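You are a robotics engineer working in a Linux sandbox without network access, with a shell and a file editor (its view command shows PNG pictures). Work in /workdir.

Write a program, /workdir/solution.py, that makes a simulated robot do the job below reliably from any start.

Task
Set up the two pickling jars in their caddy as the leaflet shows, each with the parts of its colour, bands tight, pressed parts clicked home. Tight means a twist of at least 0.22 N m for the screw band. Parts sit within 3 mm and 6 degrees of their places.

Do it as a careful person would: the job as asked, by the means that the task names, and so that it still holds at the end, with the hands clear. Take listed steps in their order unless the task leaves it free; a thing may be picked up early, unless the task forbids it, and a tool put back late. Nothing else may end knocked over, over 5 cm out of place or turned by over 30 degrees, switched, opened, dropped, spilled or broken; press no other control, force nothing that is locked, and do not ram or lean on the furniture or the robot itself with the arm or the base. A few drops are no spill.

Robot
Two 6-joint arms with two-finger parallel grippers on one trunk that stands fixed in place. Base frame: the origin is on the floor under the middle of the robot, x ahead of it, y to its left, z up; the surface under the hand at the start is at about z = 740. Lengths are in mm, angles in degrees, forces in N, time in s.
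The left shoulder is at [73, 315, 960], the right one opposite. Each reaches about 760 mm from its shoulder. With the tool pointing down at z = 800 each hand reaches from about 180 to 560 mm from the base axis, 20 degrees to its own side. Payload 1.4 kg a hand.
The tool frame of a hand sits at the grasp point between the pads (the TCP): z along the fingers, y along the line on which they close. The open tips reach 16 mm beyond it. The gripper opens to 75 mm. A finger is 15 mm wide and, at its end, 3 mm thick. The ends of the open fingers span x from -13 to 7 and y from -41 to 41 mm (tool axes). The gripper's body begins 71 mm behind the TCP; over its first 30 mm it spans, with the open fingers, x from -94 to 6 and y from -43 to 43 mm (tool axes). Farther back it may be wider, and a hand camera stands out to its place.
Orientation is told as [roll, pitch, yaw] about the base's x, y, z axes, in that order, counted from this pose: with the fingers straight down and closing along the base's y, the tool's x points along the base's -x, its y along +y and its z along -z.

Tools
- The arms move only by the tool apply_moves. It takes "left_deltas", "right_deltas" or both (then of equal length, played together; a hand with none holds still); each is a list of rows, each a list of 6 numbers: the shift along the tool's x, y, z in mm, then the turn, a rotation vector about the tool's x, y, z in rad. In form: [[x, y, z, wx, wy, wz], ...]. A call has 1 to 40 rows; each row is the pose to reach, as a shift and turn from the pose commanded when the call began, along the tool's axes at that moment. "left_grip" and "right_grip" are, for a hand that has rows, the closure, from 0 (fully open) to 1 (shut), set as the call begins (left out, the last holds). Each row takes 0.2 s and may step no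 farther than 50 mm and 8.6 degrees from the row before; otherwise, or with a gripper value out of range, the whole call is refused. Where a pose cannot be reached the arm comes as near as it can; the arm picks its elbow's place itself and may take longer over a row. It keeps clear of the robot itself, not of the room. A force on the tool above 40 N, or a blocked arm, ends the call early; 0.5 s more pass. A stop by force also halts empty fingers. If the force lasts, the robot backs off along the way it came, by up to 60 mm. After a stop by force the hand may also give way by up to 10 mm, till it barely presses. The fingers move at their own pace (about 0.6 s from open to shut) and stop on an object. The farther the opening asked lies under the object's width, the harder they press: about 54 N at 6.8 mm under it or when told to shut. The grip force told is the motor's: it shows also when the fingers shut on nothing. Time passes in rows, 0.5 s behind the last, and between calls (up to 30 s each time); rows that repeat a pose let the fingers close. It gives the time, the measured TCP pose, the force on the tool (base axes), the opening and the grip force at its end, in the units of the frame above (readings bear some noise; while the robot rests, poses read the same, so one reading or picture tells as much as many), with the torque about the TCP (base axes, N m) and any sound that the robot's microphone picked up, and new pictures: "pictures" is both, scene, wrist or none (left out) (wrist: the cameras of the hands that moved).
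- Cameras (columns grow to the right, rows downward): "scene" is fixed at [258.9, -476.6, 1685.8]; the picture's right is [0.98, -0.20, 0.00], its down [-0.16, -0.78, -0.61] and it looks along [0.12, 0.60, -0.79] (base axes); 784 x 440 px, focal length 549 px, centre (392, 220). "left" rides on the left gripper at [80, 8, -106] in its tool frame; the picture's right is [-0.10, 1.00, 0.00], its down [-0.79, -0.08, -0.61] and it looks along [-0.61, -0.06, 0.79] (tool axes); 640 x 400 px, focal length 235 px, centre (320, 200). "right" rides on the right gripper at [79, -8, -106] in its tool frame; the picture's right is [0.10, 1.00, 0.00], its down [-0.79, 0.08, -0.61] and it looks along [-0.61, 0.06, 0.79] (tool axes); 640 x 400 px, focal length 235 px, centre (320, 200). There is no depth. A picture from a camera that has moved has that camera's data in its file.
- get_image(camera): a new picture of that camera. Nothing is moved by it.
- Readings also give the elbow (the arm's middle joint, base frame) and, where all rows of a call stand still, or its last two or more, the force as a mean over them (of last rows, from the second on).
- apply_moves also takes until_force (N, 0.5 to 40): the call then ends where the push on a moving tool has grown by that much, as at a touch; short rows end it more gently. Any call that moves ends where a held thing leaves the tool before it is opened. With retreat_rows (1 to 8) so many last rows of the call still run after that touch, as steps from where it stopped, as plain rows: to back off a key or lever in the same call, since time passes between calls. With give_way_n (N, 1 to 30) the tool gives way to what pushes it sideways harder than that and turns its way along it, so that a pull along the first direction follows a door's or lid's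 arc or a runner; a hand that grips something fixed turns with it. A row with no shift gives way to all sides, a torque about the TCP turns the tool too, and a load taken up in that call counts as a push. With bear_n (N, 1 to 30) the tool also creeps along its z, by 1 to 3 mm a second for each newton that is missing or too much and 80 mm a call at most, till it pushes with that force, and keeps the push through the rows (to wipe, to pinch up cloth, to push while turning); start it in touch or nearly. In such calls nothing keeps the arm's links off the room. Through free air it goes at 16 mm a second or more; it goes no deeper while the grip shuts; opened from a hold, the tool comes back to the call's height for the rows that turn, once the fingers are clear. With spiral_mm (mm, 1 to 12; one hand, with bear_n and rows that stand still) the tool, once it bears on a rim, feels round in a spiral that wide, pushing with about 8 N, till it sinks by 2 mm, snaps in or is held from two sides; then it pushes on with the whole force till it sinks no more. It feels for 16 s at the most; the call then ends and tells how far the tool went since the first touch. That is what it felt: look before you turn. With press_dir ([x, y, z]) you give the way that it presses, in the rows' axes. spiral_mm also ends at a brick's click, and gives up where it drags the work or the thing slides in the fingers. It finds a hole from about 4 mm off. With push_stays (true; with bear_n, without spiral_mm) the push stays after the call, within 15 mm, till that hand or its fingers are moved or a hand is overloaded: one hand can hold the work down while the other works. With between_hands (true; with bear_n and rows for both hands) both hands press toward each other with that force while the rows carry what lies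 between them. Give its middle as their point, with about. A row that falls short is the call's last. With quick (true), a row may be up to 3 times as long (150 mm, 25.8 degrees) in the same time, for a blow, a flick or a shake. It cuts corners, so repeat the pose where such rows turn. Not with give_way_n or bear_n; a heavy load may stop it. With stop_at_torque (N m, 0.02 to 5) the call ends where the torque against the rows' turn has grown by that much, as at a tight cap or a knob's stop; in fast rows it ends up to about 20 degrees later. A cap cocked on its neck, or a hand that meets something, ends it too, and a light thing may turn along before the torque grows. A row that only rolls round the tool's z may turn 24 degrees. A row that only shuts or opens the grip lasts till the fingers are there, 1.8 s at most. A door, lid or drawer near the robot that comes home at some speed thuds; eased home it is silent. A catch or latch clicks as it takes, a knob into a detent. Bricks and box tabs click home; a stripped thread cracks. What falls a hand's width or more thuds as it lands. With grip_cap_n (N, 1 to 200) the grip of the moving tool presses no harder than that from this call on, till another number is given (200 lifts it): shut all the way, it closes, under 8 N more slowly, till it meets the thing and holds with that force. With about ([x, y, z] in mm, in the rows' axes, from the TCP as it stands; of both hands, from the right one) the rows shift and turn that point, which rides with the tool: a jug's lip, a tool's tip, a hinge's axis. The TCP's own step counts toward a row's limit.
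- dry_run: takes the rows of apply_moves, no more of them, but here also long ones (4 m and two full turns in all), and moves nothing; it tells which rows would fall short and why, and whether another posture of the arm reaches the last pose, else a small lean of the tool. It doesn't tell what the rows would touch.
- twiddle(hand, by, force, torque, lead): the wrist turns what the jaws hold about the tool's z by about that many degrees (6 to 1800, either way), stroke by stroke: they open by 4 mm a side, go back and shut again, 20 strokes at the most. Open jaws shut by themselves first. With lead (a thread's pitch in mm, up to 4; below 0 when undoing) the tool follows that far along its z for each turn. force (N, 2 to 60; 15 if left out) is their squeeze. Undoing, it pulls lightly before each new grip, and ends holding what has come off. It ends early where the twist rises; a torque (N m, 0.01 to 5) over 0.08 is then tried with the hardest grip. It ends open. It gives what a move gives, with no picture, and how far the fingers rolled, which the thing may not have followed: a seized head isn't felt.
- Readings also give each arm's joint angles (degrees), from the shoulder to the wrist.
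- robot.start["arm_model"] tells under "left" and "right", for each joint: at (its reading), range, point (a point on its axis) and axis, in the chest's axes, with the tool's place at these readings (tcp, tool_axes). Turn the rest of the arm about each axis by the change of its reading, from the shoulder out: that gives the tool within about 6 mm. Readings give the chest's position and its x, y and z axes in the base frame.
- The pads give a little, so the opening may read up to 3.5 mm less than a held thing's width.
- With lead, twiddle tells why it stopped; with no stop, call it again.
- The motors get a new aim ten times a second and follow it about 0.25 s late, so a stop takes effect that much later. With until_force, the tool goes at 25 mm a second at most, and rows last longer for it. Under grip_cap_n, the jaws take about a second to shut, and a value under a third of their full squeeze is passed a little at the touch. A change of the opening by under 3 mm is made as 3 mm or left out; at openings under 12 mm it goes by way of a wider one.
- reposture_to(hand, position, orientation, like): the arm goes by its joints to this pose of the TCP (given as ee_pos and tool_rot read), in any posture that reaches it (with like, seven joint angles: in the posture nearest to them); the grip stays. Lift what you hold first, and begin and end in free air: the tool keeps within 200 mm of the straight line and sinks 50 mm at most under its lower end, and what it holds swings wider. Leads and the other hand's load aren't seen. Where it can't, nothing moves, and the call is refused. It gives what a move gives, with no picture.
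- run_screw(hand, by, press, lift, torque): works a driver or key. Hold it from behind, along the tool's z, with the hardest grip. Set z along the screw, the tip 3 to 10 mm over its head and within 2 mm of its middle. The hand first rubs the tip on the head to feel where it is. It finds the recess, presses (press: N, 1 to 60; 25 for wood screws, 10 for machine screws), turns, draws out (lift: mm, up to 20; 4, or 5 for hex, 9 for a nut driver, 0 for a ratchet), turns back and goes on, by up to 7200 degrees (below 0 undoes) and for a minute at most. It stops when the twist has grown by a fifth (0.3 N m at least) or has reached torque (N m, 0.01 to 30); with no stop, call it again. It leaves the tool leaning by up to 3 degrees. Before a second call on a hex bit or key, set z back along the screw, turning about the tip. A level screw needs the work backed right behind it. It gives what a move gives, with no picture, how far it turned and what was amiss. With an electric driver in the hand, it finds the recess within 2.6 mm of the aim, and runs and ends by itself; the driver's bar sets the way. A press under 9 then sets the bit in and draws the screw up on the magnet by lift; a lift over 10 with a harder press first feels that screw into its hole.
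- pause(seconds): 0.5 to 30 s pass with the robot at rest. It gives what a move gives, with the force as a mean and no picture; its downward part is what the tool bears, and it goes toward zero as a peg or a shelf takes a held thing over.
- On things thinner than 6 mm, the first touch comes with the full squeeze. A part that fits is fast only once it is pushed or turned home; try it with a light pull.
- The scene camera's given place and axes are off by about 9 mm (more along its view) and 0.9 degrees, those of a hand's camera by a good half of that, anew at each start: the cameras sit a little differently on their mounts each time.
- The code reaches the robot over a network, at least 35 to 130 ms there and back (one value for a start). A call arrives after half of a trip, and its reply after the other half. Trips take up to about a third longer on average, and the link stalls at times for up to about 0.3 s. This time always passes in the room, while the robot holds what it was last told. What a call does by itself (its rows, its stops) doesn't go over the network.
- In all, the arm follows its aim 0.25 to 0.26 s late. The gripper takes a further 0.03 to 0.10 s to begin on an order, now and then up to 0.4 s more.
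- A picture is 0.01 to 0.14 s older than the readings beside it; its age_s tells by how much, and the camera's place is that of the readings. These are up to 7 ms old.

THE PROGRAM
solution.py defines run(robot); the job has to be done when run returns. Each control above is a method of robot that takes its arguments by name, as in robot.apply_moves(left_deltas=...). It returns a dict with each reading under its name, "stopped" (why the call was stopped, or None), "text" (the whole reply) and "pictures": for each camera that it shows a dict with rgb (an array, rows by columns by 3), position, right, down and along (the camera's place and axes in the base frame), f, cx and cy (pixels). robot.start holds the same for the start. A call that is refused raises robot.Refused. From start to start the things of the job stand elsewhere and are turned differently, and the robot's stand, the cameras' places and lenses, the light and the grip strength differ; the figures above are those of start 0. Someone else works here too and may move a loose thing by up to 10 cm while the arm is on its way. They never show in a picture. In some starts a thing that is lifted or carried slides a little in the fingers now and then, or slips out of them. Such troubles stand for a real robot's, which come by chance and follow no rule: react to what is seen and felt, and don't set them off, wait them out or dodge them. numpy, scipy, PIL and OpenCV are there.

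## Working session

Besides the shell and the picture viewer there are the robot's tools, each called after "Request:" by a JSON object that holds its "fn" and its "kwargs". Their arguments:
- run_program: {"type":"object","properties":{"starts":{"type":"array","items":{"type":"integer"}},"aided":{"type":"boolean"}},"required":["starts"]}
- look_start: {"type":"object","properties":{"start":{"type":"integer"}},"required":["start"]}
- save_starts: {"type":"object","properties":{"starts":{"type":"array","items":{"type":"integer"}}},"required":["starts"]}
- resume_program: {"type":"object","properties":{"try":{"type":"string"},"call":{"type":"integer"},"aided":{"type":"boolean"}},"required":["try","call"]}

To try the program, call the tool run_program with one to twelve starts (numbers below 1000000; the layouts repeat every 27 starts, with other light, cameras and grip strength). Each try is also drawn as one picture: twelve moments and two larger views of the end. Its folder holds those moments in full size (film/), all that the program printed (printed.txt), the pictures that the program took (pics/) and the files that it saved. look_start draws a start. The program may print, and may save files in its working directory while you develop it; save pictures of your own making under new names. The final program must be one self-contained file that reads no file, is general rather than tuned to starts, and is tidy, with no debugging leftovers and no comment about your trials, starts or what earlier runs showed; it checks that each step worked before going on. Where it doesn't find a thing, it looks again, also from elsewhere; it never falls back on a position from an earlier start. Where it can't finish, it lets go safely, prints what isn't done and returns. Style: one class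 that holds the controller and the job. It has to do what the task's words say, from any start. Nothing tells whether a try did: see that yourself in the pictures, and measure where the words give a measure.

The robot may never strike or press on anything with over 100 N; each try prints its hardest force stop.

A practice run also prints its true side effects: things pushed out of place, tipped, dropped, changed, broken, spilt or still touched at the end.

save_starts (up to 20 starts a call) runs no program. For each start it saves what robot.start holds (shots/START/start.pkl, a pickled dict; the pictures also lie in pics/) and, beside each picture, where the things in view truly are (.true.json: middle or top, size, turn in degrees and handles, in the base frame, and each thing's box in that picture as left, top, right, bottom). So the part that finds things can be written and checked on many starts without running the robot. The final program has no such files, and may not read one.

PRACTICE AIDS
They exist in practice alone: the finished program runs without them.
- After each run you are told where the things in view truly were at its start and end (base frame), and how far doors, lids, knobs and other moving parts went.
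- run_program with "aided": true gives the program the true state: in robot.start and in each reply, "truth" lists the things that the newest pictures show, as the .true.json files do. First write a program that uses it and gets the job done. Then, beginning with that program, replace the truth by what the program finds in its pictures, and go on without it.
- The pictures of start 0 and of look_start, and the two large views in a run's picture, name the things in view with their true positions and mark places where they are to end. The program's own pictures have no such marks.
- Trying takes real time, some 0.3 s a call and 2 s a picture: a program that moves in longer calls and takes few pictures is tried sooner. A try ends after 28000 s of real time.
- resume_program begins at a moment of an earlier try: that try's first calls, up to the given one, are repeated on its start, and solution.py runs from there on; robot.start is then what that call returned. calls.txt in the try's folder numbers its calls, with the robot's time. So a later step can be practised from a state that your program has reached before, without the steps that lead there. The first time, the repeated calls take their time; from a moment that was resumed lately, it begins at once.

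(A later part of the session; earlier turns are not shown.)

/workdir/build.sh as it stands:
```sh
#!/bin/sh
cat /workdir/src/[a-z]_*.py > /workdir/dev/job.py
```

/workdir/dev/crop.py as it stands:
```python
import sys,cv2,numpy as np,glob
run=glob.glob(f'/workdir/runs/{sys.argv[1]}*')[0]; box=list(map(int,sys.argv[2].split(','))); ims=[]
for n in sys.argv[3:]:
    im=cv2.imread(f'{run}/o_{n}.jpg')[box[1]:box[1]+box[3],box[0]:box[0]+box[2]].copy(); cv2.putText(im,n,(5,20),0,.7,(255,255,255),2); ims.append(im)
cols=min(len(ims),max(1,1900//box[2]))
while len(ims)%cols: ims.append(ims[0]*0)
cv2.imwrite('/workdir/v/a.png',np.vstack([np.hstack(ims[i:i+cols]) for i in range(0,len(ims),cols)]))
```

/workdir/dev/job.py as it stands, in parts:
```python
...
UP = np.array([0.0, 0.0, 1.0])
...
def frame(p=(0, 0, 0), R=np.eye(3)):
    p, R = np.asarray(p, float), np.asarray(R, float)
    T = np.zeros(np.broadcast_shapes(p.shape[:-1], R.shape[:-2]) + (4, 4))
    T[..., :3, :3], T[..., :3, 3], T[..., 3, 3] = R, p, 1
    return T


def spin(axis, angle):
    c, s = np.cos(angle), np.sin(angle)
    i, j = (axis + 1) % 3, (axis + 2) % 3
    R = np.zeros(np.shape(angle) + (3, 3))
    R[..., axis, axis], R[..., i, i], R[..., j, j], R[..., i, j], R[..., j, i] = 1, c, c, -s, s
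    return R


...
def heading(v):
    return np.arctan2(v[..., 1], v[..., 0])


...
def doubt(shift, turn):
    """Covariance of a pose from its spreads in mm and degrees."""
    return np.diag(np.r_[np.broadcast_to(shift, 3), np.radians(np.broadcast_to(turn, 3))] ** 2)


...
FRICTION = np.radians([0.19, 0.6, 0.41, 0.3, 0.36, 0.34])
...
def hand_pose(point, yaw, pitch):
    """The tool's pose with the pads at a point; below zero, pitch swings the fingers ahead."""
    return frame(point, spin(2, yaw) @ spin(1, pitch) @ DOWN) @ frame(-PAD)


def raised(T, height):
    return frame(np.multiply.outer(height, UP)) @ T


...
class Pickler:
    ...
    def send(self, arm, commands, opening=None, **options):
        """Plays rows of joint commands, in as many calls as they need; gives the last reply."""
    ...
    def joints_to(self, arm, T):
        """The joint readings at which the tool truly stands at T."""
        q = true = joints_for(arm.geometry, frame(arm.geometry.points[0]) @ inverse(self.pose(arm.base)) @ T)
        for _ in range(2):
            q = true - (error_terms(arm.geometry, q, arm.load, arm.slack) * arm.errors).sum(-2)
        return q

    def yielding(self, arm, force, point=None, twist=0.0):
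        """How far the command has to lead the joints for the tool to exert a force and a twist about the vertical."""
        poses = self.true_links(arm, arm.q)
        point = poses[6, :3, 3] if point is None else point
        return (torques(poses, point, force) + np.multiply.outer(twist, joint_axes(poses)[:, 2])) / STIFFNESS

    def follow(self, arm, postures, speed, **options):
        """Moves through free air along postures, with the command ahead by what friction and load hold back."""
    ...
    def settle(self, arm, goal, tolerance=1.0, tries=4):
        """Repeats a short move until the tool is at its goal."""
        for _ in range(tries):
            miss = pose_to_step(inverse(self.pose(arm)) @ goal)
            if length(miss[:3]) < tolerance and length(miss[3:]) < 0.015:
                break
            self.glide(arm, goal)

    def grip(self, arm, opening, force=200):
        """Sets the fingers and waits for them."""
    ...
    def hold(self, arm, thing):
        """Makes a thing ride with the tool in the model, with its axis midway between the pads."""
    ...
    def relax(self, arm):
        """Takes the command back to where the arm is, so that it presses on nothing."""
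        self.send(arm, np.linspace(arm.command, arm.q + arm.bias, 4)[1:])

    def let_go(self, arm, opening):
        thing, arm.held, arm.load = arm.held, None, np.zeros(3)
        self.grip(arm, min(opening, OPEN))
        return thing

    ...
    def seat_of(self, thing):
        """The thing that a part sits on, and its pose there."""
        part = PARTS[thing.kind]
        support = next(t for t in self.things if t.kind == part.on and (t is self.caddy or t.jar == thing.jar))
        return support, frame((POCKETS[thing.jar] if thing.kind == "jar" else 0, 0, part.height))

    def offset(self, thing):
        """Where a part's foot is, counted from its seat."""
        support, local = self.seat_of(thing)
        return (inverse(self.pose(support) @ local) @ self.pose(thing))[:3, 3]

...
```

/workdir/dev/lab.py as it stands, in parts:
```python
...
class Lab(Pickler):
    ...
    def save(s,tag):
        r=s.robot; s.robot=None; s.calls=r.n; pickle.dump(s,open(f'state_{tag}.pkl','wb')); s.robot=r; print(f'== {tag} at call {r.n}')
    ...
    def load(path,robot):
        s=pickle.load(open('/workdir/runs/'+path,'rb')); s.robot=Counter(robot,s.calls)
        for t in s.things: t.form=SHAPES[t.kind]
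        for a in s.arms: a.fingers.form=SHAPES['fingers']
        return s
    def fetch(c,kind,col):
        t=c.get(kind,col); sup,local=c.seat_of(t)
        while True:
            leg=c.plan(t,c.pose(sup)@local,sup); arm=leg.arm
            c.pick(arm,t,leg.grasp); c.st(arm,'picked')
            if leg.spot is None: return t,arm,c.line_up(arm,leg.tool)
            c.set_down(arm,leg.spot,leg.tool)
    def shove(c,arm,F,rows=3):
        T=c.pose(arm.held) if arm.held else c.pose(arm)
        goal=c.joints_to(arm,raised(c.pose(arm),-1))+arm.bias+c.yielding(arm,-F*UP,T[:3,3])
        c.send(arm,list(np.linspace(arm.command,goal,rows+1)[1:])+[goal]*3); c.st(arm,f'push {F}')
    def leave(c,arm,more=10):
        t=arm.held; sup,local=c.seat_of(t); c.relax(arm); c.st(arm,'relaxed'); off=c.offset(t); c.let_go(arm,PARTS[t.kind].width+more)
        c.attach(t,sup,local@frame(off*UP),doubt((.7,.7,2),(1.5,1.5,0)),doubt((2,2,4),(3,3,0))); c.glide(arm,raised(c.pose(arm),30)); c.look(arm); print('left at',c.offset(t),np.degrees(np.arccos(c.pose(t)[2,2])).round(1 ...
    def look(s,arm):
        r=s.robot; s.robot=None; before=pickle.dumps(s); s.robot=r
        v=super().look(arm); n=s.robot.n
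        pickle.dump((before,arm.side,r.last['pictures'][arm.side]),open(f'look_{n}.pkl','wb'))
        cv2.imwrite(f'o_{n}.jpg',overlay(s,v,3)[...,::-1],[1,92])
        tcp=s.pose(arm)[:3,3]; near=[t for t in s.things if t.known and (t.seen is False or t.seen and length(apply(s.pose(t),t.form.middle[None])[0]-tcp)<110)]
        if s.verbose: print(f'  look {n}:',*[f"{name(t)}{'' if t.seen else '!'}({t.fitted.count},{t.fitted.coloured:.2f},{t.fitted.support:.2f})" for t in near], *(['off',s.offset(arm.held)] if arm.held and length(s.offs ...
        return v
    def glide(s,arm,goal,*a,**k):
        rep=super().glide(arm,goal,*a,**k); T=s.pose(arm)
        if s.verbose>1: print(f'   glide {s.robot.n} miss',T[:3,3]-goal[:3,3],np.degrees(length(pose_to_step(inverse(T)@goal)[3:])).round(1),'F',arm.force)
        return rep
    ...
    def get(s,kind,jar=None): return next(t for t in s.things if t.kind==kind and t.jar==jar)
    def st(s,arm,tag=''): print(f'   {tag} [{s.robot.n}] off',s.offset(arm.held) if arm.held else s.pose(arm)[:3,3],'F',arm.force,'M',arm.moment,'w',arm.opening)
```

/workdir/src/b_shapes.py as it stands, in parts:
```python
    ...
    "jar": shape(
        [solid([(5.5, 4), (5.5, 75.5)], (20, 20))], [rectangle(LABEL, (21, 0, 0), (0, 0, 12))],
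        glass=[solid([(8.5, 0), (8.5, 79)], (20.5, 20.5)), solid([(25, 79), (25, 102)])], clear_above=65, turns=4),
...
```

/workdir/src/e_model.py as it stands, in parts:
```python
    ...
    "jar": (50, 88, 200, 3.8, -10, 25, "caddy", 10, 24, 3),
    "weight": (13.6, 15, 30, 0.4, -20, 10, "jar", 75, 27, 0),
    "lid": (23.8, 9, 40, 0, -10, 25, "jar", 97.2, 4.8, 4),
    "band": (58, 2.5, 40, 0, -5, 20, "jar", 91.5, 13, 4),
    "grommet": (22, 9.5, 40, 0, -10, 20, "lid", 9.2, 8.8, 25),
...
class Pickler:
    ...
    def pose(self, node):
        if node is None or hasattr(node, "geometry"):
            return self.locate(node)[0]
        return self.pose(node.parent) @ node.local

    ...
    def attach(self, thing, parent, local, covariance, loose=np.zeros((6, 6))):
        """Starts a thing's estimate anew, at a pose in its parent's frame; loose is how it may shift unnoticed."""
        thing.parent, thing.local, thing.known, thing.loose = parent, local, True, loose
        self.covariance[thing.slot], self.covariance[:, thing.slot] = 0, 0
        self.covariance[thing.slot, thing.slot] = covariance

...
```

Request:
{"fn": "resume_program", "kwargs": {"try": "011_start4", "call": 124}}

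```text
start 4: the program ran to its end; ended at 337 s after 116 calls; force stops 0; side effects: kraut orange band is still touched; picture: runs/012_start4/film.png
truly, at the start (base frame, mm): jar caddy middle [453.0, 7.0, 757.0], turned -83.0 degrees; cabbage jar middle [355.0, 259.0, 791.0], turned 149.0 degrees; pickle weight middle [321.0, -4.0, 754.0], turned 94.0 degrees; purple jar lid middle [553.0, 196.0, 749.0], turned -24.0 degrees; float bell middle [299.0, 186.0, 755.0], turned -77.0 degrees; carrot jar middle [376.0, -298.0, 791.0], turned -129.0 degrees; pickle weight middle [266.0, -205.0, 754.0], turned 3.0 degrees; orange jar lid middle [326.0, 116.0, 749.0], turned 11.0 degrees; float bell middle [577.0, -394.0, 755.0], turned -55.0 degrees; wooden tamper middle [312.0, -113.0, 803.0], turned -87.0 degrees; screw band middle [406.0, 391.0, 747.0], turned -64.0 degrees; purple grommet middle [351.0, 49.0, 748.0], turned -143.0 degrees; purple airlock middle [491.0, 396.0, 756.0], turned -114.0 degrees; purple dust cap middle [259.0, 262.0, 747.0], turned 136.0 degrees; screw band middle [271.0, -400.0, 747.0], turned -84.0 degrees; orange grommet middle [357.0, -174.0, 748.0], turned -166.0 degrees
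truly, at the end (base frame, mm): jar caddy middle [453.0, 7.0, 757.0], turned -83.0 degrees; cabbage jar middle [444.0, 75.0, 801.0], turned 7.0 degrees; pickle weight middle [321.0, -4.0, 754.0], turned 94.0 degrees; purple jar lid middle [553.0, 196.0, 749.0], turned -24.0 degrees; float bell middle [299.0, 186.0, 755.0], turned -77.0 degrees; carrot jar middle [461.0, -61.0, 801.0], turned -83.0 degrees; pickle weight middle [460.0, -63.0, 837.0], turned -18.0 degrees; orange jar lid middle [460.0, -61.0, 856.0], turned -25.0 degrees; float bell middle [577.0, -394.0, 755.0], turned -55.0 degrees; wooden tamper middle [312.0, -113.0, 803.0], turned -87.0 degrees; screw band middle [406.0, 391.0, 747.0], turned -64.0 degrees; purple grommet middle [351.0, 49.0, 748.0], turned -143.0 degrees; purple airlock middle [491.0, 396.0, 756.0], turned -114.0 degrees; purple dust cap middle [259.0, 262.0, 747.0], turned 136.0 degrees; screw band middle [461.0, -61.0, 856.0], turned -18.0 degrees; orange grommet middle [357.0, -174.0, 748.0], turned -166.0 degrees
0.61) o.weight(57,0.22,0.74) o.lid(176,1.00,0.63) off [ 0.51 -0.77  6.39]
  look 180: o.jar(184,0.94,0.62) o.weight(63,0.29,0.79) o.lid(176,1.00,0.64) off [-0.37  0.79  8.29]
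  look 185: o.jar(185,0.90,0.63) o.weight(65,0.38,0.75) o.lid(176,1.00,0.64) off [-0.53  0.87 10.9 ]
  look 190: o.jar(183,0.94,0.62) o.weight(62,0.32,0.81) o.lid(176,1.00,0.63) off [-0.96  0.45  8.88]
== lidlined at call 190
    [191] off [-0.5   0.2   3.87] F [ 0.7 -0.3  0.8] M [ 0.02  0.   -0.03] w 23.1
    [192] off [-0.12  0.06  2.52] F [0.6 1.6 1.1] M [0.   0.02 0.03] w 23.1
   push 3 [193] off [-0.11 -0.22  1.94] F [-0.49 -0.29  2.01] M [-0.02  0.   -0.03] w 23.1
   push 6 [194] off [-0.09 -0.68  0.28] F [-0.87 -0.59  4.35] M [-0.02  0.01  0.01] w 23.1
   push 12 [195] off [-0.15 -0.64 -0.96] F [ 0.22  0.65 12.16] M [-0.05  0.03 -0.05] w 23.1
   relaxed [196] off [-0.23 -0.36  0.49] F [ 0.3 -0.1 -0.6] M [-0.02  0.02  0.01] w 23.1
  look 200: o.jar(164,1.00,0.65) o.weight!(45,0.06,0.51) o.lid(176,1.00,0.73)
left at [-0.29 -0.53  0.78] 0.3
== lid at call 200
plan o.band right cost 3.5 [ 256. -398.  759.] yaw -45 lean -10 -> seat [443. -56. 861.] yaw 23 lean -10 (0.1s)
  look 203: o.band(223,0.93,0.84) o.cap(70,0.96,0.74)
  look 206: o.band(245,0.90,0.83) o.cap(76,0.92,0.75)
  look 213: o.band(244,0.88,0.68) o.cap(51,0.94,0.65)
   picked [213] off [ 313.14 -234.64  -65.53] F [ 0.4 -0.3 -1.8] M [ 0.    0.   -0.01] w 56.6
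  look 216: o.jar(172,0.91,0.65) o.weight(46,0.08,0.68) o.lid(134,0.74,0.61) o.band(244,0.87,0.77) off [-0.98  0.68 27.99]
  look 225: o.jar(177,0.76,0.66) o.weight(57,0.21,0.72) o.lid(124,0.58,0.77) o.band(244,0.86,0.74) off [-1.11  1.34 17.01]
  look 229: o.jar(178,0.66,0.65) o.weight(56,0.27,0.71) o.lid(114,0.60,0.79) o.band(244,0.86,0.76) off [-1.29  0.29 16.12]
  look 234: o.jar(175,0.67,0.60) o.weight(53,0.21,0.69) o.lid(115,0.76,0.69) o.band(244,0.85,0.73) off [-0.07  0.41 15.51]
== bandlined at call 234
    [235] off [ 0.91 -1.43  9.06] F [1.2 1.  0.2] M [-0.03  0.    0.02] w 56.3
    [236] off [ 0.69 -1.26  8.13] F [1.  1.6 1.7] M [-0.1  -0.07 -0.03] w 56.1
    [237] off [ 1.12 -2.04  6.96] F [-0.2  0.5  1.5] M [-0.1   0.    0.02] w 56.1
   push 3 [238] off [ 1.18 -2.42  6.7 ] F [-0.94 -0.24  4.42] M [-0.13 -0.06  0.06] w 56.1
   push 5 [239] off [ 1.14 -2.51  6.4 ] F [0.08 0.36 6.07] M [-0.19 -0.03 -0.03] w 56.1
  look 240: o.jar(157,1.00,0.57) o.weight(29,0.86,0.46) o.lid(108,1.00,0.66) o.band(244,0.84,0.72) off [ 0.49 -1.62  7.35]
== bandon at call 240
```

```bash
cd /workdir; head -32 runs/012_start4/printed.txt | cut -c1-220; python dev/crop.py 012 720,500,470,470 134 149 160 190 200 213 234 240 2>&1 | tail -1; ls runs/012_start4/*.jpg | xargs -n1 basename | tr '\n' ' '
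```

```text
plan o.weight right cost 0.3 [ 249. -208.  772.] yaw 60 lean -20 -> seat [442. -58. 857.] yaw 38 lean -20 (0.1s)
  look 127: o.weight(123,0.98,0.59) .tamper(46,1.00,0.59)
  look 130: o.weight(130,0.78,0.72) o.grommet(60,0.99,0.78) .tamper(24,1.00,0.50) .holder(72,0.58,0.43)
  look 135: o.weight(130,0.77,0.77) .tamper(30,1.00,0.47)
   picked [135] off [ 120.97 -212.78  -47.65] F [ 0.6  0.3 -1. ] M [ 0.03 -0.02  0.04] w 13.0
  look 137: o.jar(186,0.99,0.56) o.weight(131,0.85,0.59) off [-1.33  2.58 47.16]
  look 141: o.jar(181,0.91,0.50) o.weight(130,0.87,0.63) off [-0.49 -0.23 30.65]
    [142] off [-0.09  0.64 19.37] F [-0.5 -0.2  0.3] M [-0.01  0.01  0.02] w 13.0
    [143] off [-0.08  0.25  8.82] F [-2.  -1.1  0. ] M [ 0.02 -0.02  0.03] w 13.0
    [144] off [0.04 0.51 6.29] F [ 0.2 -0.3  0.2] M [-0.02  0.03  0.  ] w 13.0
    [145] off [-0.04 -0.65 -0.69] F [ 0.  -1.2  0.6] M [-0.02  0.01  0.01] w 13.0
    [146] off [-0.57  0.81 -0.53] F [0.2 0.1 2.2] M [0.02 0.05 0.01] w 13.0
   push 3 [147] off [-0.6   0.49 -0.89] F [-0.29 -0.21  2.88] M [-0.05  0.04  0.  ] w 13.0
  look 148: o.jar(213,0.63,0.50) o.weight(113,0.54,0.72) off [-0.41  0.25 -0.25]
   relaxed [149] off [-0.77 -0.23  0.44] F [-2.2 -1.1 -1. ] M [ 0.   -0.03  0.01] w 13.0
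  look 153: o.jar(202,0.56,0.51) o.weight(129,0.61,0.78)
left at [-0.26 -0.78  0.93] 0.3
== weight at call 153
plan o.lid right cost 2.2 [305. 119. 766.] yaw 60 lean -10 -> seat [443. -56. 873.] yaw 24 lean -10 (0.1s)
  look 156: o.lid(159,1.00,0.78) p.grommet(66,1.00,0.77) o.bell(35,0.85,0.72)
  look 159: o.lid(174,0.99,0.69) p.grommet(78,1.00,0.75) o.bell(12,1.00,0.87)
  look 167: o.lid(174,0.98,0.63) p.grommet(72,1.00,0.82) o.bell(47,0.81,0.70)
   picked [167] off [-192.23 -111.56  -79.2 ] F [-0.4  1.4 -0.4] M [0.01 0.04 0.  ] w 23.1
  look 169: o.jar(183,0.87,0.66) o.weight(68,0.53,0.71) o.lid(175,1.00,0.62) off [ 0.9   0.03 23.85]
  look 175: o.jar(185,0.97,0.61) o.weight(57,0.22,0.74) o.lid(176,1.00,0.63) off [ 0.51 -0.77  6.39]
  look 180: o.jar(184,0.94,0.62) o.weight(63,0.29,0.79) o.lid(176,1.00,0.64) off [-0.37  0.79  8.29]
  look 185: o.jar(185,0.90,0.63) o.weight(65,0.38,0.75) o.lid(176,1.00,0.64) off [-0.53  0.87 10.9 ]
  look 190: o.jar(183,0.94,0.62) o.weight(62,0.32,0.81) o.lid(176,1.00,0.63) off [-0.96  0.45  8.88]
== lidlined at call 190
    [191] off [-0.5   0.2   3.87] F [ 0.7 -0.3  0.8] M [ 0.02  0.   -0.03] w 23.1
    [192] off [-0.12  0.06  2.52] F [0.6 1.6 1.1] M [0.   0.02 0.03] w 23.1
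   push 3 [193] off [-0.11 -0.22  1.94] F [-0.49 -0.29  2.01] M [-0.02  0.   -0.03] w 23.1
TypeError: 'NoneType' object is not subscriptable
o_127.jpg o_130.jpg o_135.jpg o_137.jpg o_141.jpg o_148.jpg o_153.jpg o_156.jpg o_159.jpg o_167.jpg o_169.jpg o_175.jpg o_180.jpg o_185.jpg o_190.jpg o_200.jpg o_203.jpg o_206.jpg o_213.jpg o_216.jpg o_225.jpg o_229.jpg o_234.jpg o_240.jpg 
```

```bash
cd /workdir; python dev/crop.py 012 720,500,470,470 135 148 153 190 200 213 234 240
```

```text
(no output)
```

View /workdir/v/a.png

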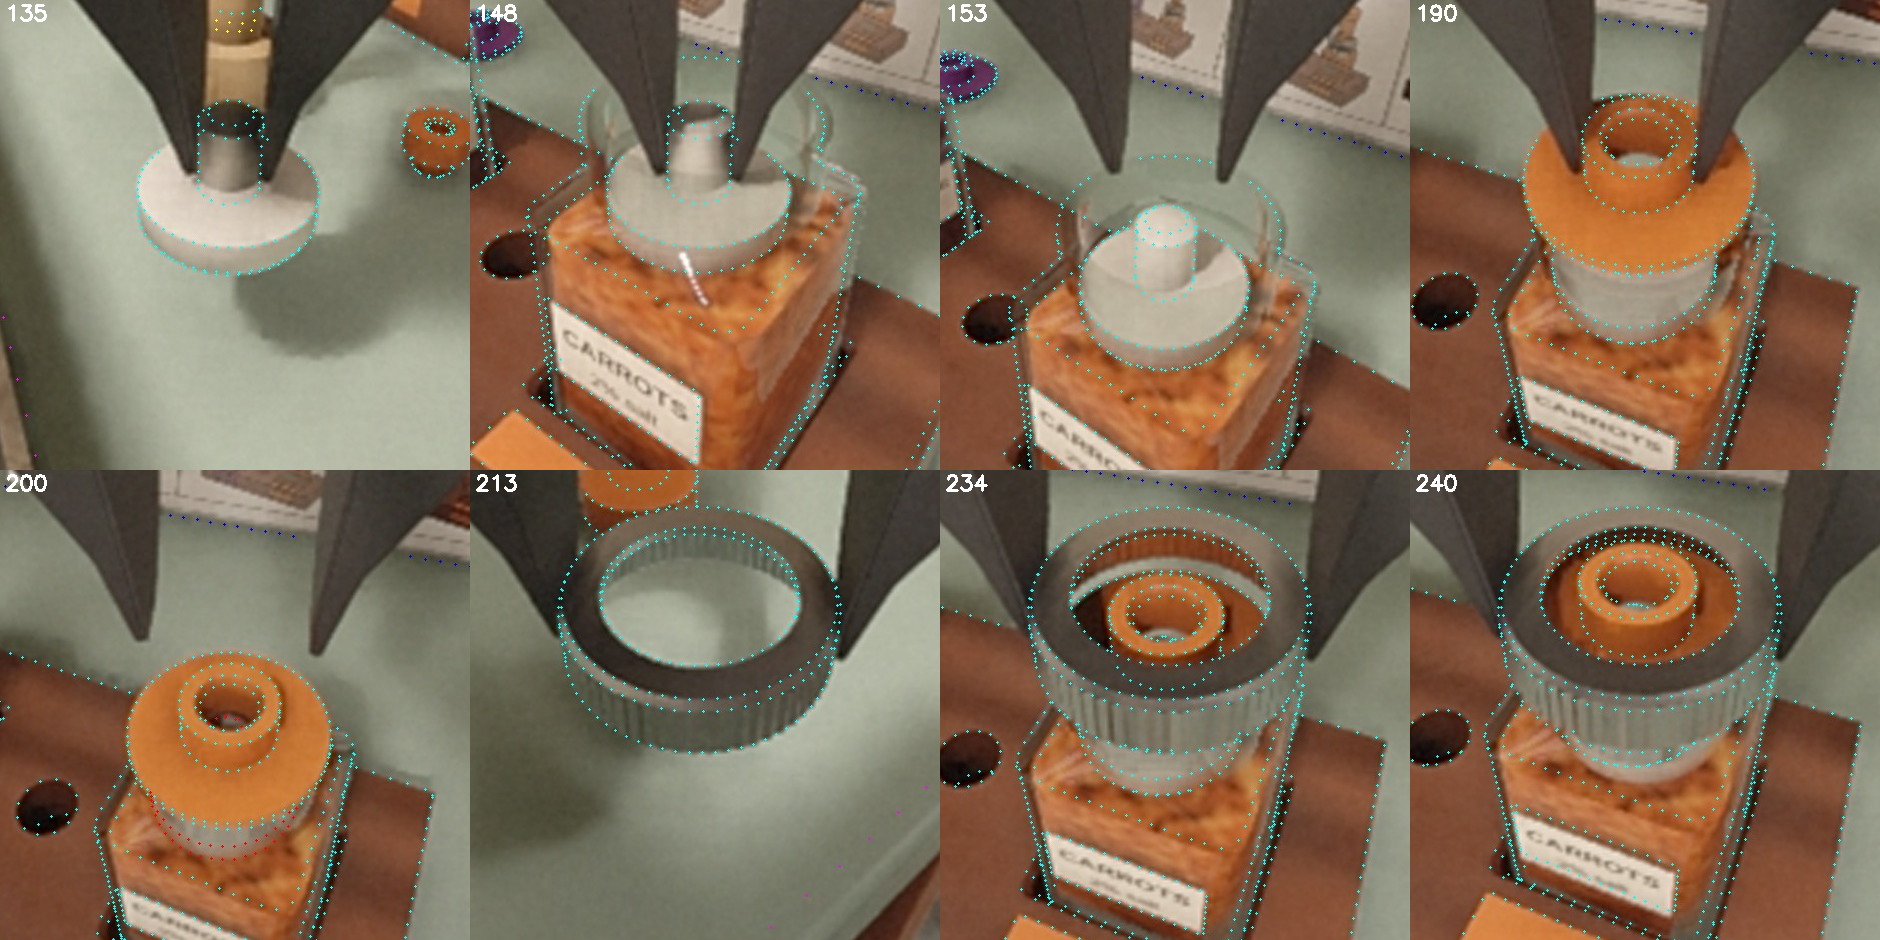

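```bash
cd /workdir; sed -i 's/solid(\[(5.5, 4), (5.5, 75.5)\], (20, 20))/solid([(5.5, 4), (5.5, 73.3)], (20.7, 20.7))/' src/b_shapes.py; sed -i 's/"jar", 75, 27, 0)/"jar", 73.3, 29, 0)/; s/"jar", 97.2, 4.8, 4)/"jar", 97, 5, 4)/' src/e_model.py; ./build.sh
cat > solution.py <<'E'
import sys; sys.path.insert(0,'/workdir/dev')
from lab import *
def run(robot):
    c=Lab.load('012_start4/state_bandon.pkl',robot); c.verbose=1
    arm=c.active; t=arm.held; c.relax(arm)
    total=0
    def about(T,a):
        p=c.pose(c.get('lid','orange'))[:3,3]; return frame(p,spin(2,a))@frame(-p)@T
    for stroke in range(9):
        T0=c.pose(arm); loc=t.local
        for k in range(1,9):
            a=np.radians(-np.linspace(12*k-8,12*k,3)); q=c.joints_to(arm,raised(about(T0,a),-1))
            lead=arm.bias+FRICTION*np.clip((q[-1]-q[0])/.01,-1,1)+c.yielding(arm,-3*UP)
            c.send(arm,list(q+lead)+[q[-1]+lead]*2)
            ang=np.degrees(heading(c.pose(arm)[:3,1])-heading(T0[:3,1])); c.st(arm,f'{total-ang:.0f} ({12*k+ang:.1f})')
            if abs(arm.moment[2])>.3: break
        total-=ang; stop=abs(arm.moment[2])>.3
        if stop: c.look(arm); c.save('tightish'); return
        c.relax(arm); off=c.offset(t); c.let_go(arm,75); sup,local=c.seat_of(t); c.attach(t,sup,local@frame(off[2]*UP),doubt((.7,.7,2),(1.5,1.5,0)))
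        T1=c.pose(arm); c.follow(arm,c.joints_to(arm,about(T1,np.radians(np.linspace(10,96,9)))),20); c.look(arm); print('band at',c.offset(t))
        g=hand_pose(c.pose(t)[:3,3]+(3+8.1)*UP,heading(T0[:3,1])-np.pi/2,np.radians(-10)); c.settle(arm,g,1); c.grip(arm,0,40); c.hold(arm,t)
E
```

```text
(no output)
```

Request:
{"fn": "resume_program", "kwargs": {"try": "012_start4", "call": 240}}

```text
start 4: the program ran to its end; ended at 469 s after 84 calls; force stops 0; side effects: kraut orange band is still touched; picture: runs/013_start4/film.png
truly, at the start (base frame, mm): jar caddy middle [453.0, 7.0, 757.0], turned -83.0 degrees; cabbage jar middle [355.0, 259.0, 791.0], turned 149.0 degrees; pickle weight middle [321.0, -4.0, 754.0], turned 94.0 degrees; purple jar lid middle [553.0, 196.0, 749.0], turned -24.0 degrees; float bell middle [299.0, 186.0, 755.0], turned -77.0 degrees; carrot jar middle [376.0, -298.0, 791.0], turned -129.0 degrees; pickle weight middle [266.0, -205.0, 754.0], turned 3.0 degrees; orange jar lid middle [326.0, 116.0, 749.0], turned 11.0 degrees; float bell middle [577.0, -394.0, 755.0], turned -55.0 degrees; wooden tamper middle [312.0, -113.0, 803.0], turned -87.0 degrees; screw band middle [406.0, 391.0, 747.0], turned -64.0 degrees; purple grommet middle [351.0, 49.0, 748.0], turned -143.0 degrees; purple airlock middle [491.0, 396.0, 756.0], turned -114.0 degrees; purple dust cap middle [259.0, 262.0, 747.0], turned 136.0 degrees; screw band middle [271.0, -400.0, 747.0], turned -84.0 degrees; orange grommet middle [357.0, -174.0, 748.0], turned -166.0 degrees
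truly, at the end (base frame, mm): jar caddy middle [453.0, 7.0, 757.0], turned -83.0 degrees; cabbage jar middle [444.0, 75.0, 801.0], turned 7.0 degrees; pickle weight middle [321.0, -4.0, 754.0], turned 94.0 degrees; purple jar lid middle [553.0, 196.0, 749.0], turned -24.0 degrees; float bell middle [299.0, 186.0, 755.0], turned -77.0 degrees; carrot jar middle [461.0, -61.0, 801.0], turned -85.0 degrees; pickle weight middle [460.0, -62.0, 837.0], turned -20.0 degrees; orange jar lid middle [461.0, -60.0, 856.0], turned -28.0 degrees; float bell middle [577.0, -394.0, 755.0], turned -55.0 degrees; wooden tamper middle [312.0, -113.0, 803.0], turned -87.0 degrees; screw band middle [406.0, 391.0, 747.0], turned -64.0 degrees; purple grommet middle [351.0, 49.0, 748.0], turned -143.0 degrees; purple airlock middle [491.0, 396.0, 756.0], turned -114.0 degrees; purple dust cap middle [259.0, 262.0, 747.0], turned 136.0 degrees; screw band middle [461.0, -61.0, 850.0], turned -117.0 degrees; orange grommet middle [357.0, -174.0, 748.0], turned -166.0 degrees
 off [ 0.34 -1.03  4.87] F [-0.42 -1.08  2.4 ] M [0.08 0.05 0.02] w 56.7
   215 (0.5) [281] off [ 0.81 -0.85  4.81] F [0.55 0.25 3.68] M [0.12 0.01 0.07] w 56.7
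   227 (0.4) [282] off [ 0.89 -0.77  4.45] F [-0.58 -0.82  3.02] M [0.15 0.04 0.05] w 56.7
   239 (0.4) [283] off [ 0.66 -0.79  4.4 ] F [-0.61 -0.49  1.95] M [ 0.09 -0.02  0.03] w 56.7
   252 (0.2) [284] off [ 0.8  -0.71  4.25] F [-0.09 -0.24  2.56] M [ 0.04 -0.03  0.05] w 56.7
   263 (0.3) [285] off [ 0.62 -1.09  4.06] F [-0.65 -0.62  1.5 ] M [0.02 0.01 0.03] w 56.7
   276 (0.2) [286] off [ 0.44 -1.37  4.4 ] F [-1.64 -1.16  1.08] M [ 0.05 -0.11  0.03] w 56.7
   288 (0.2) [287] off [ 0.91 -1.71  4.12] F [-2.26 -1.06  1.77] M [ 0.07 -0.1   0.04] w 56.7
  look 292: o.jar(164,0.89,0.66) o.weight!(27,0.88,0.27) o.lid(91,1.00,0.81) o.band(242,0.85,0.81)
band at [ 0.18 -0.39  3.83]
   299 (0.3) [299] off [-0.1  -0.95  3.32] F [-0.14 -0.84  3.05] M [0.18 0.04 0.04] w 57.3
   311 (0.3) [300] off [ 0.21 -0.78  3.21] F [1.23 0.37 4.33] M [0.16 0.   0.06] w 57.3
   323 (0.5) [301] off [ 0.53 -0.58  2.97] F [-0.47 -0.06  2.66] M [ 0.12 -0.02  0.05] w 57.3
   335 (0.4) [302] off [ 0.41 -0.51  2.9 ] F [1.62 1.09 4.95] M [-0.01 -0.01  0.03] w 57.3
   347 (0.3) [303] off [ 0.68 -0.74  2.63] F [-0.56 -0.25  2.77] M [0.   0.   0.02] w 57.3
   359 (0.3) [304] off [ 0.72 -0.96  2.43] F [-1.47 -0.74  1.69] M [-0.05 -0.02  0.05] w 57.3
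   371 (0.4) [305] off [ 0.63 -1.37  2.39] F [-0.44 -0.15  2.06] M [-0.05  0.11  0.03] w 57.1
   383 (0.3) [306] off [ 1.05 -1.78  2.22] F [0.09 0.28 2.38] M [-0.08  0.09  0.07] w 57.1
  look 311: o.jar(163,0.85,0.71) o.weight(24,0.89,0.38) o.lid(94,0.98,0.80) o.band(239,0.84,0.78)
band at [ 0.16 -0.4   2.5 ]
   394 (0.8) [317] off [-0.42 -0.59  2.13] F [ 0.44 -0.26  3.92] M [0.2  0.02 0.05] w 56.8
   407 (0.6) [318] off [ 0.08 -0.37  1.79] F [1.01 0.46 4.24] M [ 0.17 -0.11  0.03] w 56.8
   419 (0.4) [319] off [ 0.11 -0.48  1.65] F [0.03 0.44 3.58] M [ 0.2  -0.1   0.03] w 56.8
   431 (0.2) [320] off [-0.43 -0.66  1.52] F [-0.12 -0.21  2.47] M [ 0.16 -0.11  0.06] w 56.8
   443 (0.1) [321] off [-0.61 -0.72  1.46] F [0.19 0.33 1.87] M [ 0.13 -0.09  0.06] w 56.8
   454 (0.8) [322] off [-0.56 -0.6   1.04] F [-0.58 -0.65  2.02] M [ 0.22 -0.18  0.16] w 56.8
   463 (3.7) [323] off [ 1.85 -0.17  1.02] F [ 0.15 -1.33  1.3 ] M [ 0.04 -0.05  0.58] w 57.0
  look 324: o.jar(157,0.61,0.85) o.weight(23,0.41,0.74) o.lid!(164,0.36,0.34) o.band(211,0.84,0.86) off [-0.01  1.44 -0.52]
== tightish at call 324
```

```bash
cd /workdir; sed -i 's/"jar", 91.5, 13, 4)/"jar", 92.5, 12, 4)/' src/e_model.py; ./build.sh; python dev/crop.py 013 720,500,470,470 311 324; cat > solution.py <<'E'
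import sys; sys.path.insert(0,'/workdir/dev')
from lab import *
def run(robot):
    c=Lab.load('013_start4/state_tightish.pkl',robot); c.verbose=1
    arm=c.active; t=arm.held
    for k in ('jar','weight','lid'):
        x=c.get(k,'orange'); sup,local=c.seat_of(x); print(k,c.offset(x)); c.attach(x,sup,local,doubt((.5,.5,.3),(.3,.3,2*(k=='jar'))))
    c.leave(arm,20); c.save('band')
    t,arm,over=c.fetch('grommet','orange'); c.save('glined')
    for h in (8,5): c.glide(arm,over(h),5); c.st(arm)
    for F in (2,4,7,10,14,18,22): c.shove(arm,F)
    c.leave(arm); c.save('grommet')
    t,arm,over=c.fetch('airlock','orange'); c.save('alined')
E
```

```text
(no output)
```

View /workdir/v/a.png

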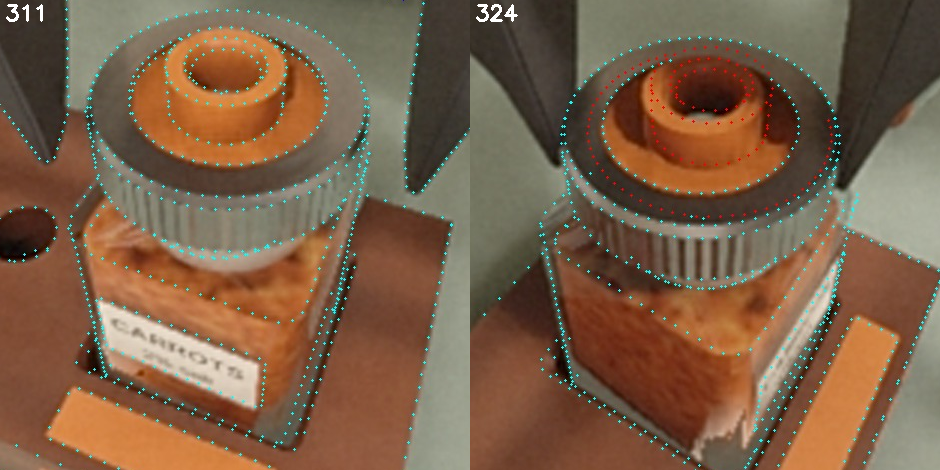

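Request:
{"fn": "resume_program", "kwargs": {"try": "013_start4", "call": 324}}

```text
start 4: the program crashed; ended at 495 s after 17 calls; force stops 0; side effects: kraut orange grommet is still touched; picture: runs/014_start4/film.png
truly, at the start (base frame, mm): jar caddy middle [453.0, 7.0, 757.0], turned -83.0 degrees; cabbage jar middle [355.0, 259.0, 791.0], turned 149.0 degrees; pickle weight middle [321.0, -4.0, 754.0], turned 94.0 degrees; purple jar lid middle [553.0, 196.0, 749.0], turned -24.0 degrees; float bell middle [299.0, 186.0, 755.0], turned -77.0 degrees; carrot jar middle [376.0, -298.0, 791.0], turned -129.0 degrees; pickle weight middle [266.0, -205.0, 754.0], turned 3.0 degrees; orange jar lid middle [326.0, 116.0, 749.0], turned 11.0 degrees; float bell middle [577.0, -394.0, 755.0], turned -55.0 degrees; wooden tamper middle [312.0, -113.0, 803.0], turned -87.0 degrees; screw band middle [406.0, 391.0, 747.0], turned -64.0 degrees; purple grommet middle [351.0, 49.0, 748.0], turned -143.0 degrees; purple airlock middle [491.0, 396.0, 756.0], turned -114.0 degrees; purple dust cap middle [259.0, 262.0, 747.0], turned 136.0 degrees; screw band middle [271.0, -400.0, 747.0], turned -84.0 degrees; orange grommet middle [357.0, -174.0, 748.0], turned -166.0 degrees
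truly, at the end (base frame, mm): jar caddy middle [453.0, 7.0, 757.0], turned -83.0 degrees; cabbage jar middle [444.0, 75.0, 801.0], turned 7.0 degrees; pickle weight middle [321.0, -4.0, 754.0], turned 94.0 degrees; purple jar lid middle [553.0, 196.0, 749.0], turned -24.0 degrees; float bell middle [299.0, 186.0, 755.0], turned -77.0 degrees; carrot jar middle [461.0, -61.0, 801.0], turned -85.0 degrees; pickle weight middle [460.0, -62.0, 837.0], turned -20.0 degrees; orange jar lid middle [461.0, -60.0, 856.0], turned -28.0 degrees; float bell middle [577.0, -394.0, 755.0], turned -55.0 degrees; wooden tamper middle [312.0, -113.0, 803.0], turned -87.0 degrees; screw band middle [406.0, 391.0, 747.0], turned -64.0 degrees; purple grommet middle [351.0, 49.0, 748.0], turned -143.0 degrees; purple airlock middle [491.0, 396.0, 756.0], turned -114.0 degrees; purple dust cap middle [259.0, 262.0, 747.0], turned 136.0 degrees; screw band middle [461.0, -61.0, 849.0], turned -116.0 degrees; orange grommet middle [357.0, -173.0, 749.0], turned -159.0 degrees

       [ 10.91,  -1.44,   8.8 ]]), 1), (array([[ 10.91,   1.44,   8.8 ],
       [ 10.16,   4.21,   8.8 ],
       [  8.73,   6.7 ,   8.8 ],
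       [  6.7 ,   8.73,   8.8 ],
       [  4.21,  10.16,   8.8 ],
       [  1.44,  10.91,   8.8 ],
       [ -1.44,  10.91,   8.8 ],
       [ -4.21,  10.16,   8.8 ],
       [ -6.7 ,   8.73,   8.8 ],
       [ -8.73,   6.7 ,   8.8 ],
       [-10.16,   4.21,   8.8 ],
       [-10.91,   1.44,   8.8 ],
       [-10.91,  -1.44,   8.8 ],
       [-10.16,  -4.21,   8.8 ],
       [ -8.73,  -6.7 ,   8.8 ],
       [ -6.7 ,  -8.73,   8.8 ],
       [ -4.21, -10.16,   8.8 ],
       [ -1.44, -10.91,   8.8 ],
       [  1.44, -10.91,   8.8 ],
       [  4.21, -10.16,   8.8 ],
       [  6.7 ,  -8.73,   8.8 ],
       [  8.73,  -6.7 ,   8.8 ],
       [ 10.16,  -4.21,   8.8 ],
       [ 10.91,  -1.44,   8.8 ],
       [ 10.91,   1.44,  17.  ],
       [ 10.16,   4.21,  17.  ],
       [  8.73,   6.7 ,  17.  ],
       [  6.7 ,   8.73,  17.  ],
       [  4.21,  10.16,  17.  ],
       [  1.44,  10.91,  17.  ],
       [ -1.44,  10.91,  17.  ],
       [ -4.21,  10.16,  17.  ],
       [ -6.7 ,   8.73,  17.  ],
       [ -8.73,   6.7 ,  17.  ],
       [-10.16,   4.21,  17.  ],
       [-10.91,   1.44,  17.  ],
       [-10.91,  -1.44,  17.  ],
       [-10.16,  -4.21,  17.  ],
       [ -8.73,  -6.7 ,  17.  ],
       [ -6.7 ,  -8.73,  17.  ],
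       [ -4.21, -10.16,  17.  ],
       [ -1.44, -10.91,  17.  ],
       [  1.44, -10.91,  17.  ],
       [  4.21, -10.16,  17.  ],
       [  6.7 ,  -8.73,  17.  ],
       [  8.73,  -6.7 ,  17.  ],
       [ 10.16,  -4.21,  17.  ],
       [ 10.91,  -1.44,  17.  ]]), 1)], height=np.float64(17.0), radius=np.float64(11.0), middle=array([0. , 0. , 8.5]), bound=np.float64(13.901438774457844), turns=0), known=True, placed=False, faces=array([0., 0., 0., 0.]), seen=True, fitted=Record(A=array([[ -0.77,   0.64,  -0.02,   2.26],
       [  0.42,   0.53,   0.74, -21.15],
       [  0.48,   0.56,  -0.67, 162.64],
       [  0.  ,   0.  ,   0.  ,   1.  ]]), H=array([[  7.31,  -0.68,   3.23,   7.39,  32.28,  -0.  ],
       [ -0.68,   7.63,   4.73, -23.76,  -9.51,   0.02],
       [  3.23,   4.73,   6.37,  -9.73,  10.74,  -0.02],
       [  7.39, -23.76,  -9.73, 945.98, -14.67,  -0.01],
       [ 32.28,  -9.51,  10.74, -14.67, 900.07,   0.01],
       [ -0.  ,   0.02,  -0.02,  -0.01,   0.01,   0.  ]]), b=array([-0.75, -0.63,  1.08,  4.5 , -1.46, -0.01]), count=80, coloured=np.float32(0.9996435), support=np.float32(0.7699581), good=np.True_)))
```

```bash
cd /workdir; grep -v "^ *\[" runs/014_start4/printed.txt | cut -c1-200 | head -24; cat runs/014_start4/calls.txt | tail -8
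```

```text
jar [-1.44 -2.07  1.37]
weight [-1.53 -0.51  2.87]
lid [-0.35 -0.83  1.52]
   relaxed [325] off [0.68 0.25 0.28] F [-0.5  0.1  1. ] M [ 0.1  -0.06  0.01] w 57.0
  look 329: o.jar(144,0.45,0.63) o.weight!(15,0.00,0.53) o.lid(84,1.00,0.80) o.band(227,0.79,0.85)
left at [-0.16 -0.34  0.36] 0.5
== band at call 329
plan o.grommet right cost 2.9 [ 340. -173.  766.] yaw 45 lean -10 -> seat [442. -57. 883.] yaw 38 lean -10 (0.1s)
  look 333: o.grommet(72,1.00,0.88) .tamper(103,0.93,0.51) .holder(120,0.76,0.57)
  look 337: o.grommet(80,1.00,0.77) .tamper(105,0.82,0.66) .holder(131,0.77,0.52)
Traceback (most recent call last):
  File "solution.py", line 9, in run
    t,arm,over=c.fetch('grommet','orange'); c.save('glined')
               ~~~~~~~^^^^^^^^^^^^^^^^^^^^
  File "/workdir/dev/lab.py", line 30, in fetch
    c.pick(arm,t,leg.grasp); c.st(arm,'picked')
    ~~~~~~^^^^^^^^^^^^^^^^^
  File "/workdir/dev/job.py", line 1295, in pick
    raise Mishap(f"the fingers missed the {thing.kind}", thing)
job.Mishap: ('the fingers missed the grommet', Record(parent=None, local=array([[   1.  ,   -0.  ,   -0.  ,  341.65],
334 487.5 s apply_moves
335 488.3 s apply_moves
336 489.9 s apply_moves
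337 490.0 s get_image
338 491.1 s apply_moves
339 491.9 s apply_moves
340 493.7 s apply_moves
341 494.7 s apply_moves
```

```bash
cd /workdir; ls; wc -l src/*.py dev/*.py; cat solution.py
```

```text
build.sh
dev
pics
runs
shots
solution.py
src
start0
v
   177 src/a_head.py
   158 src/b_shapes.py
   232 src/c_vision.py
    58 src/d_hand.py
   394 src/e_model.py
   175 src/f_move.py
    61 src/g_plan.py
   101 src/h_work.py
    21 src/i_job.py
    29 dev/arm1.py
    28 dev/arm2.py
    29 dev/arm3.py
    33 dev/arm4.py
    83 dev/ba.py
    75 dev/cal1.py
    28 dev/close.py
     7 dev/crop.py
    40 dev/ex.py
    60 dev/fing.py
    13 dev/id1.py
    10 dev/id2.py
    25 dev/id3.py
     8 dev/id4.py
  1377 dev/job.py
    69 dev/k2.py
    35 dev/kin.py
    57 dev/lab.py
    40 dev/show.py
    11 dev/t_dbg.py
    18 dev/t_dbg2.py
    16 dev/t_jar.py
    35 dev/t_jar2.py
    25 dev/t_jar3.py
    16 dev/t_survey.py
    12 dev/t_w.py
   129 dev/vis.py
  3685 total
import sys; sys.path.insert(0,'/workdir/dev')
from lab import *
def run(robot):
    c=Lab.load('013_start4/state_tightish.pkl',robot); c.verbose=1
    arm=c.active; t=arm.held
    for k in ('jar','weight','lid'):
        x=c.get(k,'orange'); sup,local=c.seat_of(x); print(k,c.offset(x)); c.attach(x,sup,local,doubt((.5,.5,.3),(.3,.3,2*(k=='jar'))))
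    c.leave(arm,20); c.save('band')
    t,arm,over=c.fetch('grommet','orange'); c.save('glined')
    for h in (8,5): c.glide(arm,over(h),5); c.st(arm)
    for F in (2,4,7,10,14,18,22): c.shove(arm,F)
    c.leave(arm); c.save('grommet')
    t,arm,over=c.fetch('airlock','orange'); c.save('alined')
```

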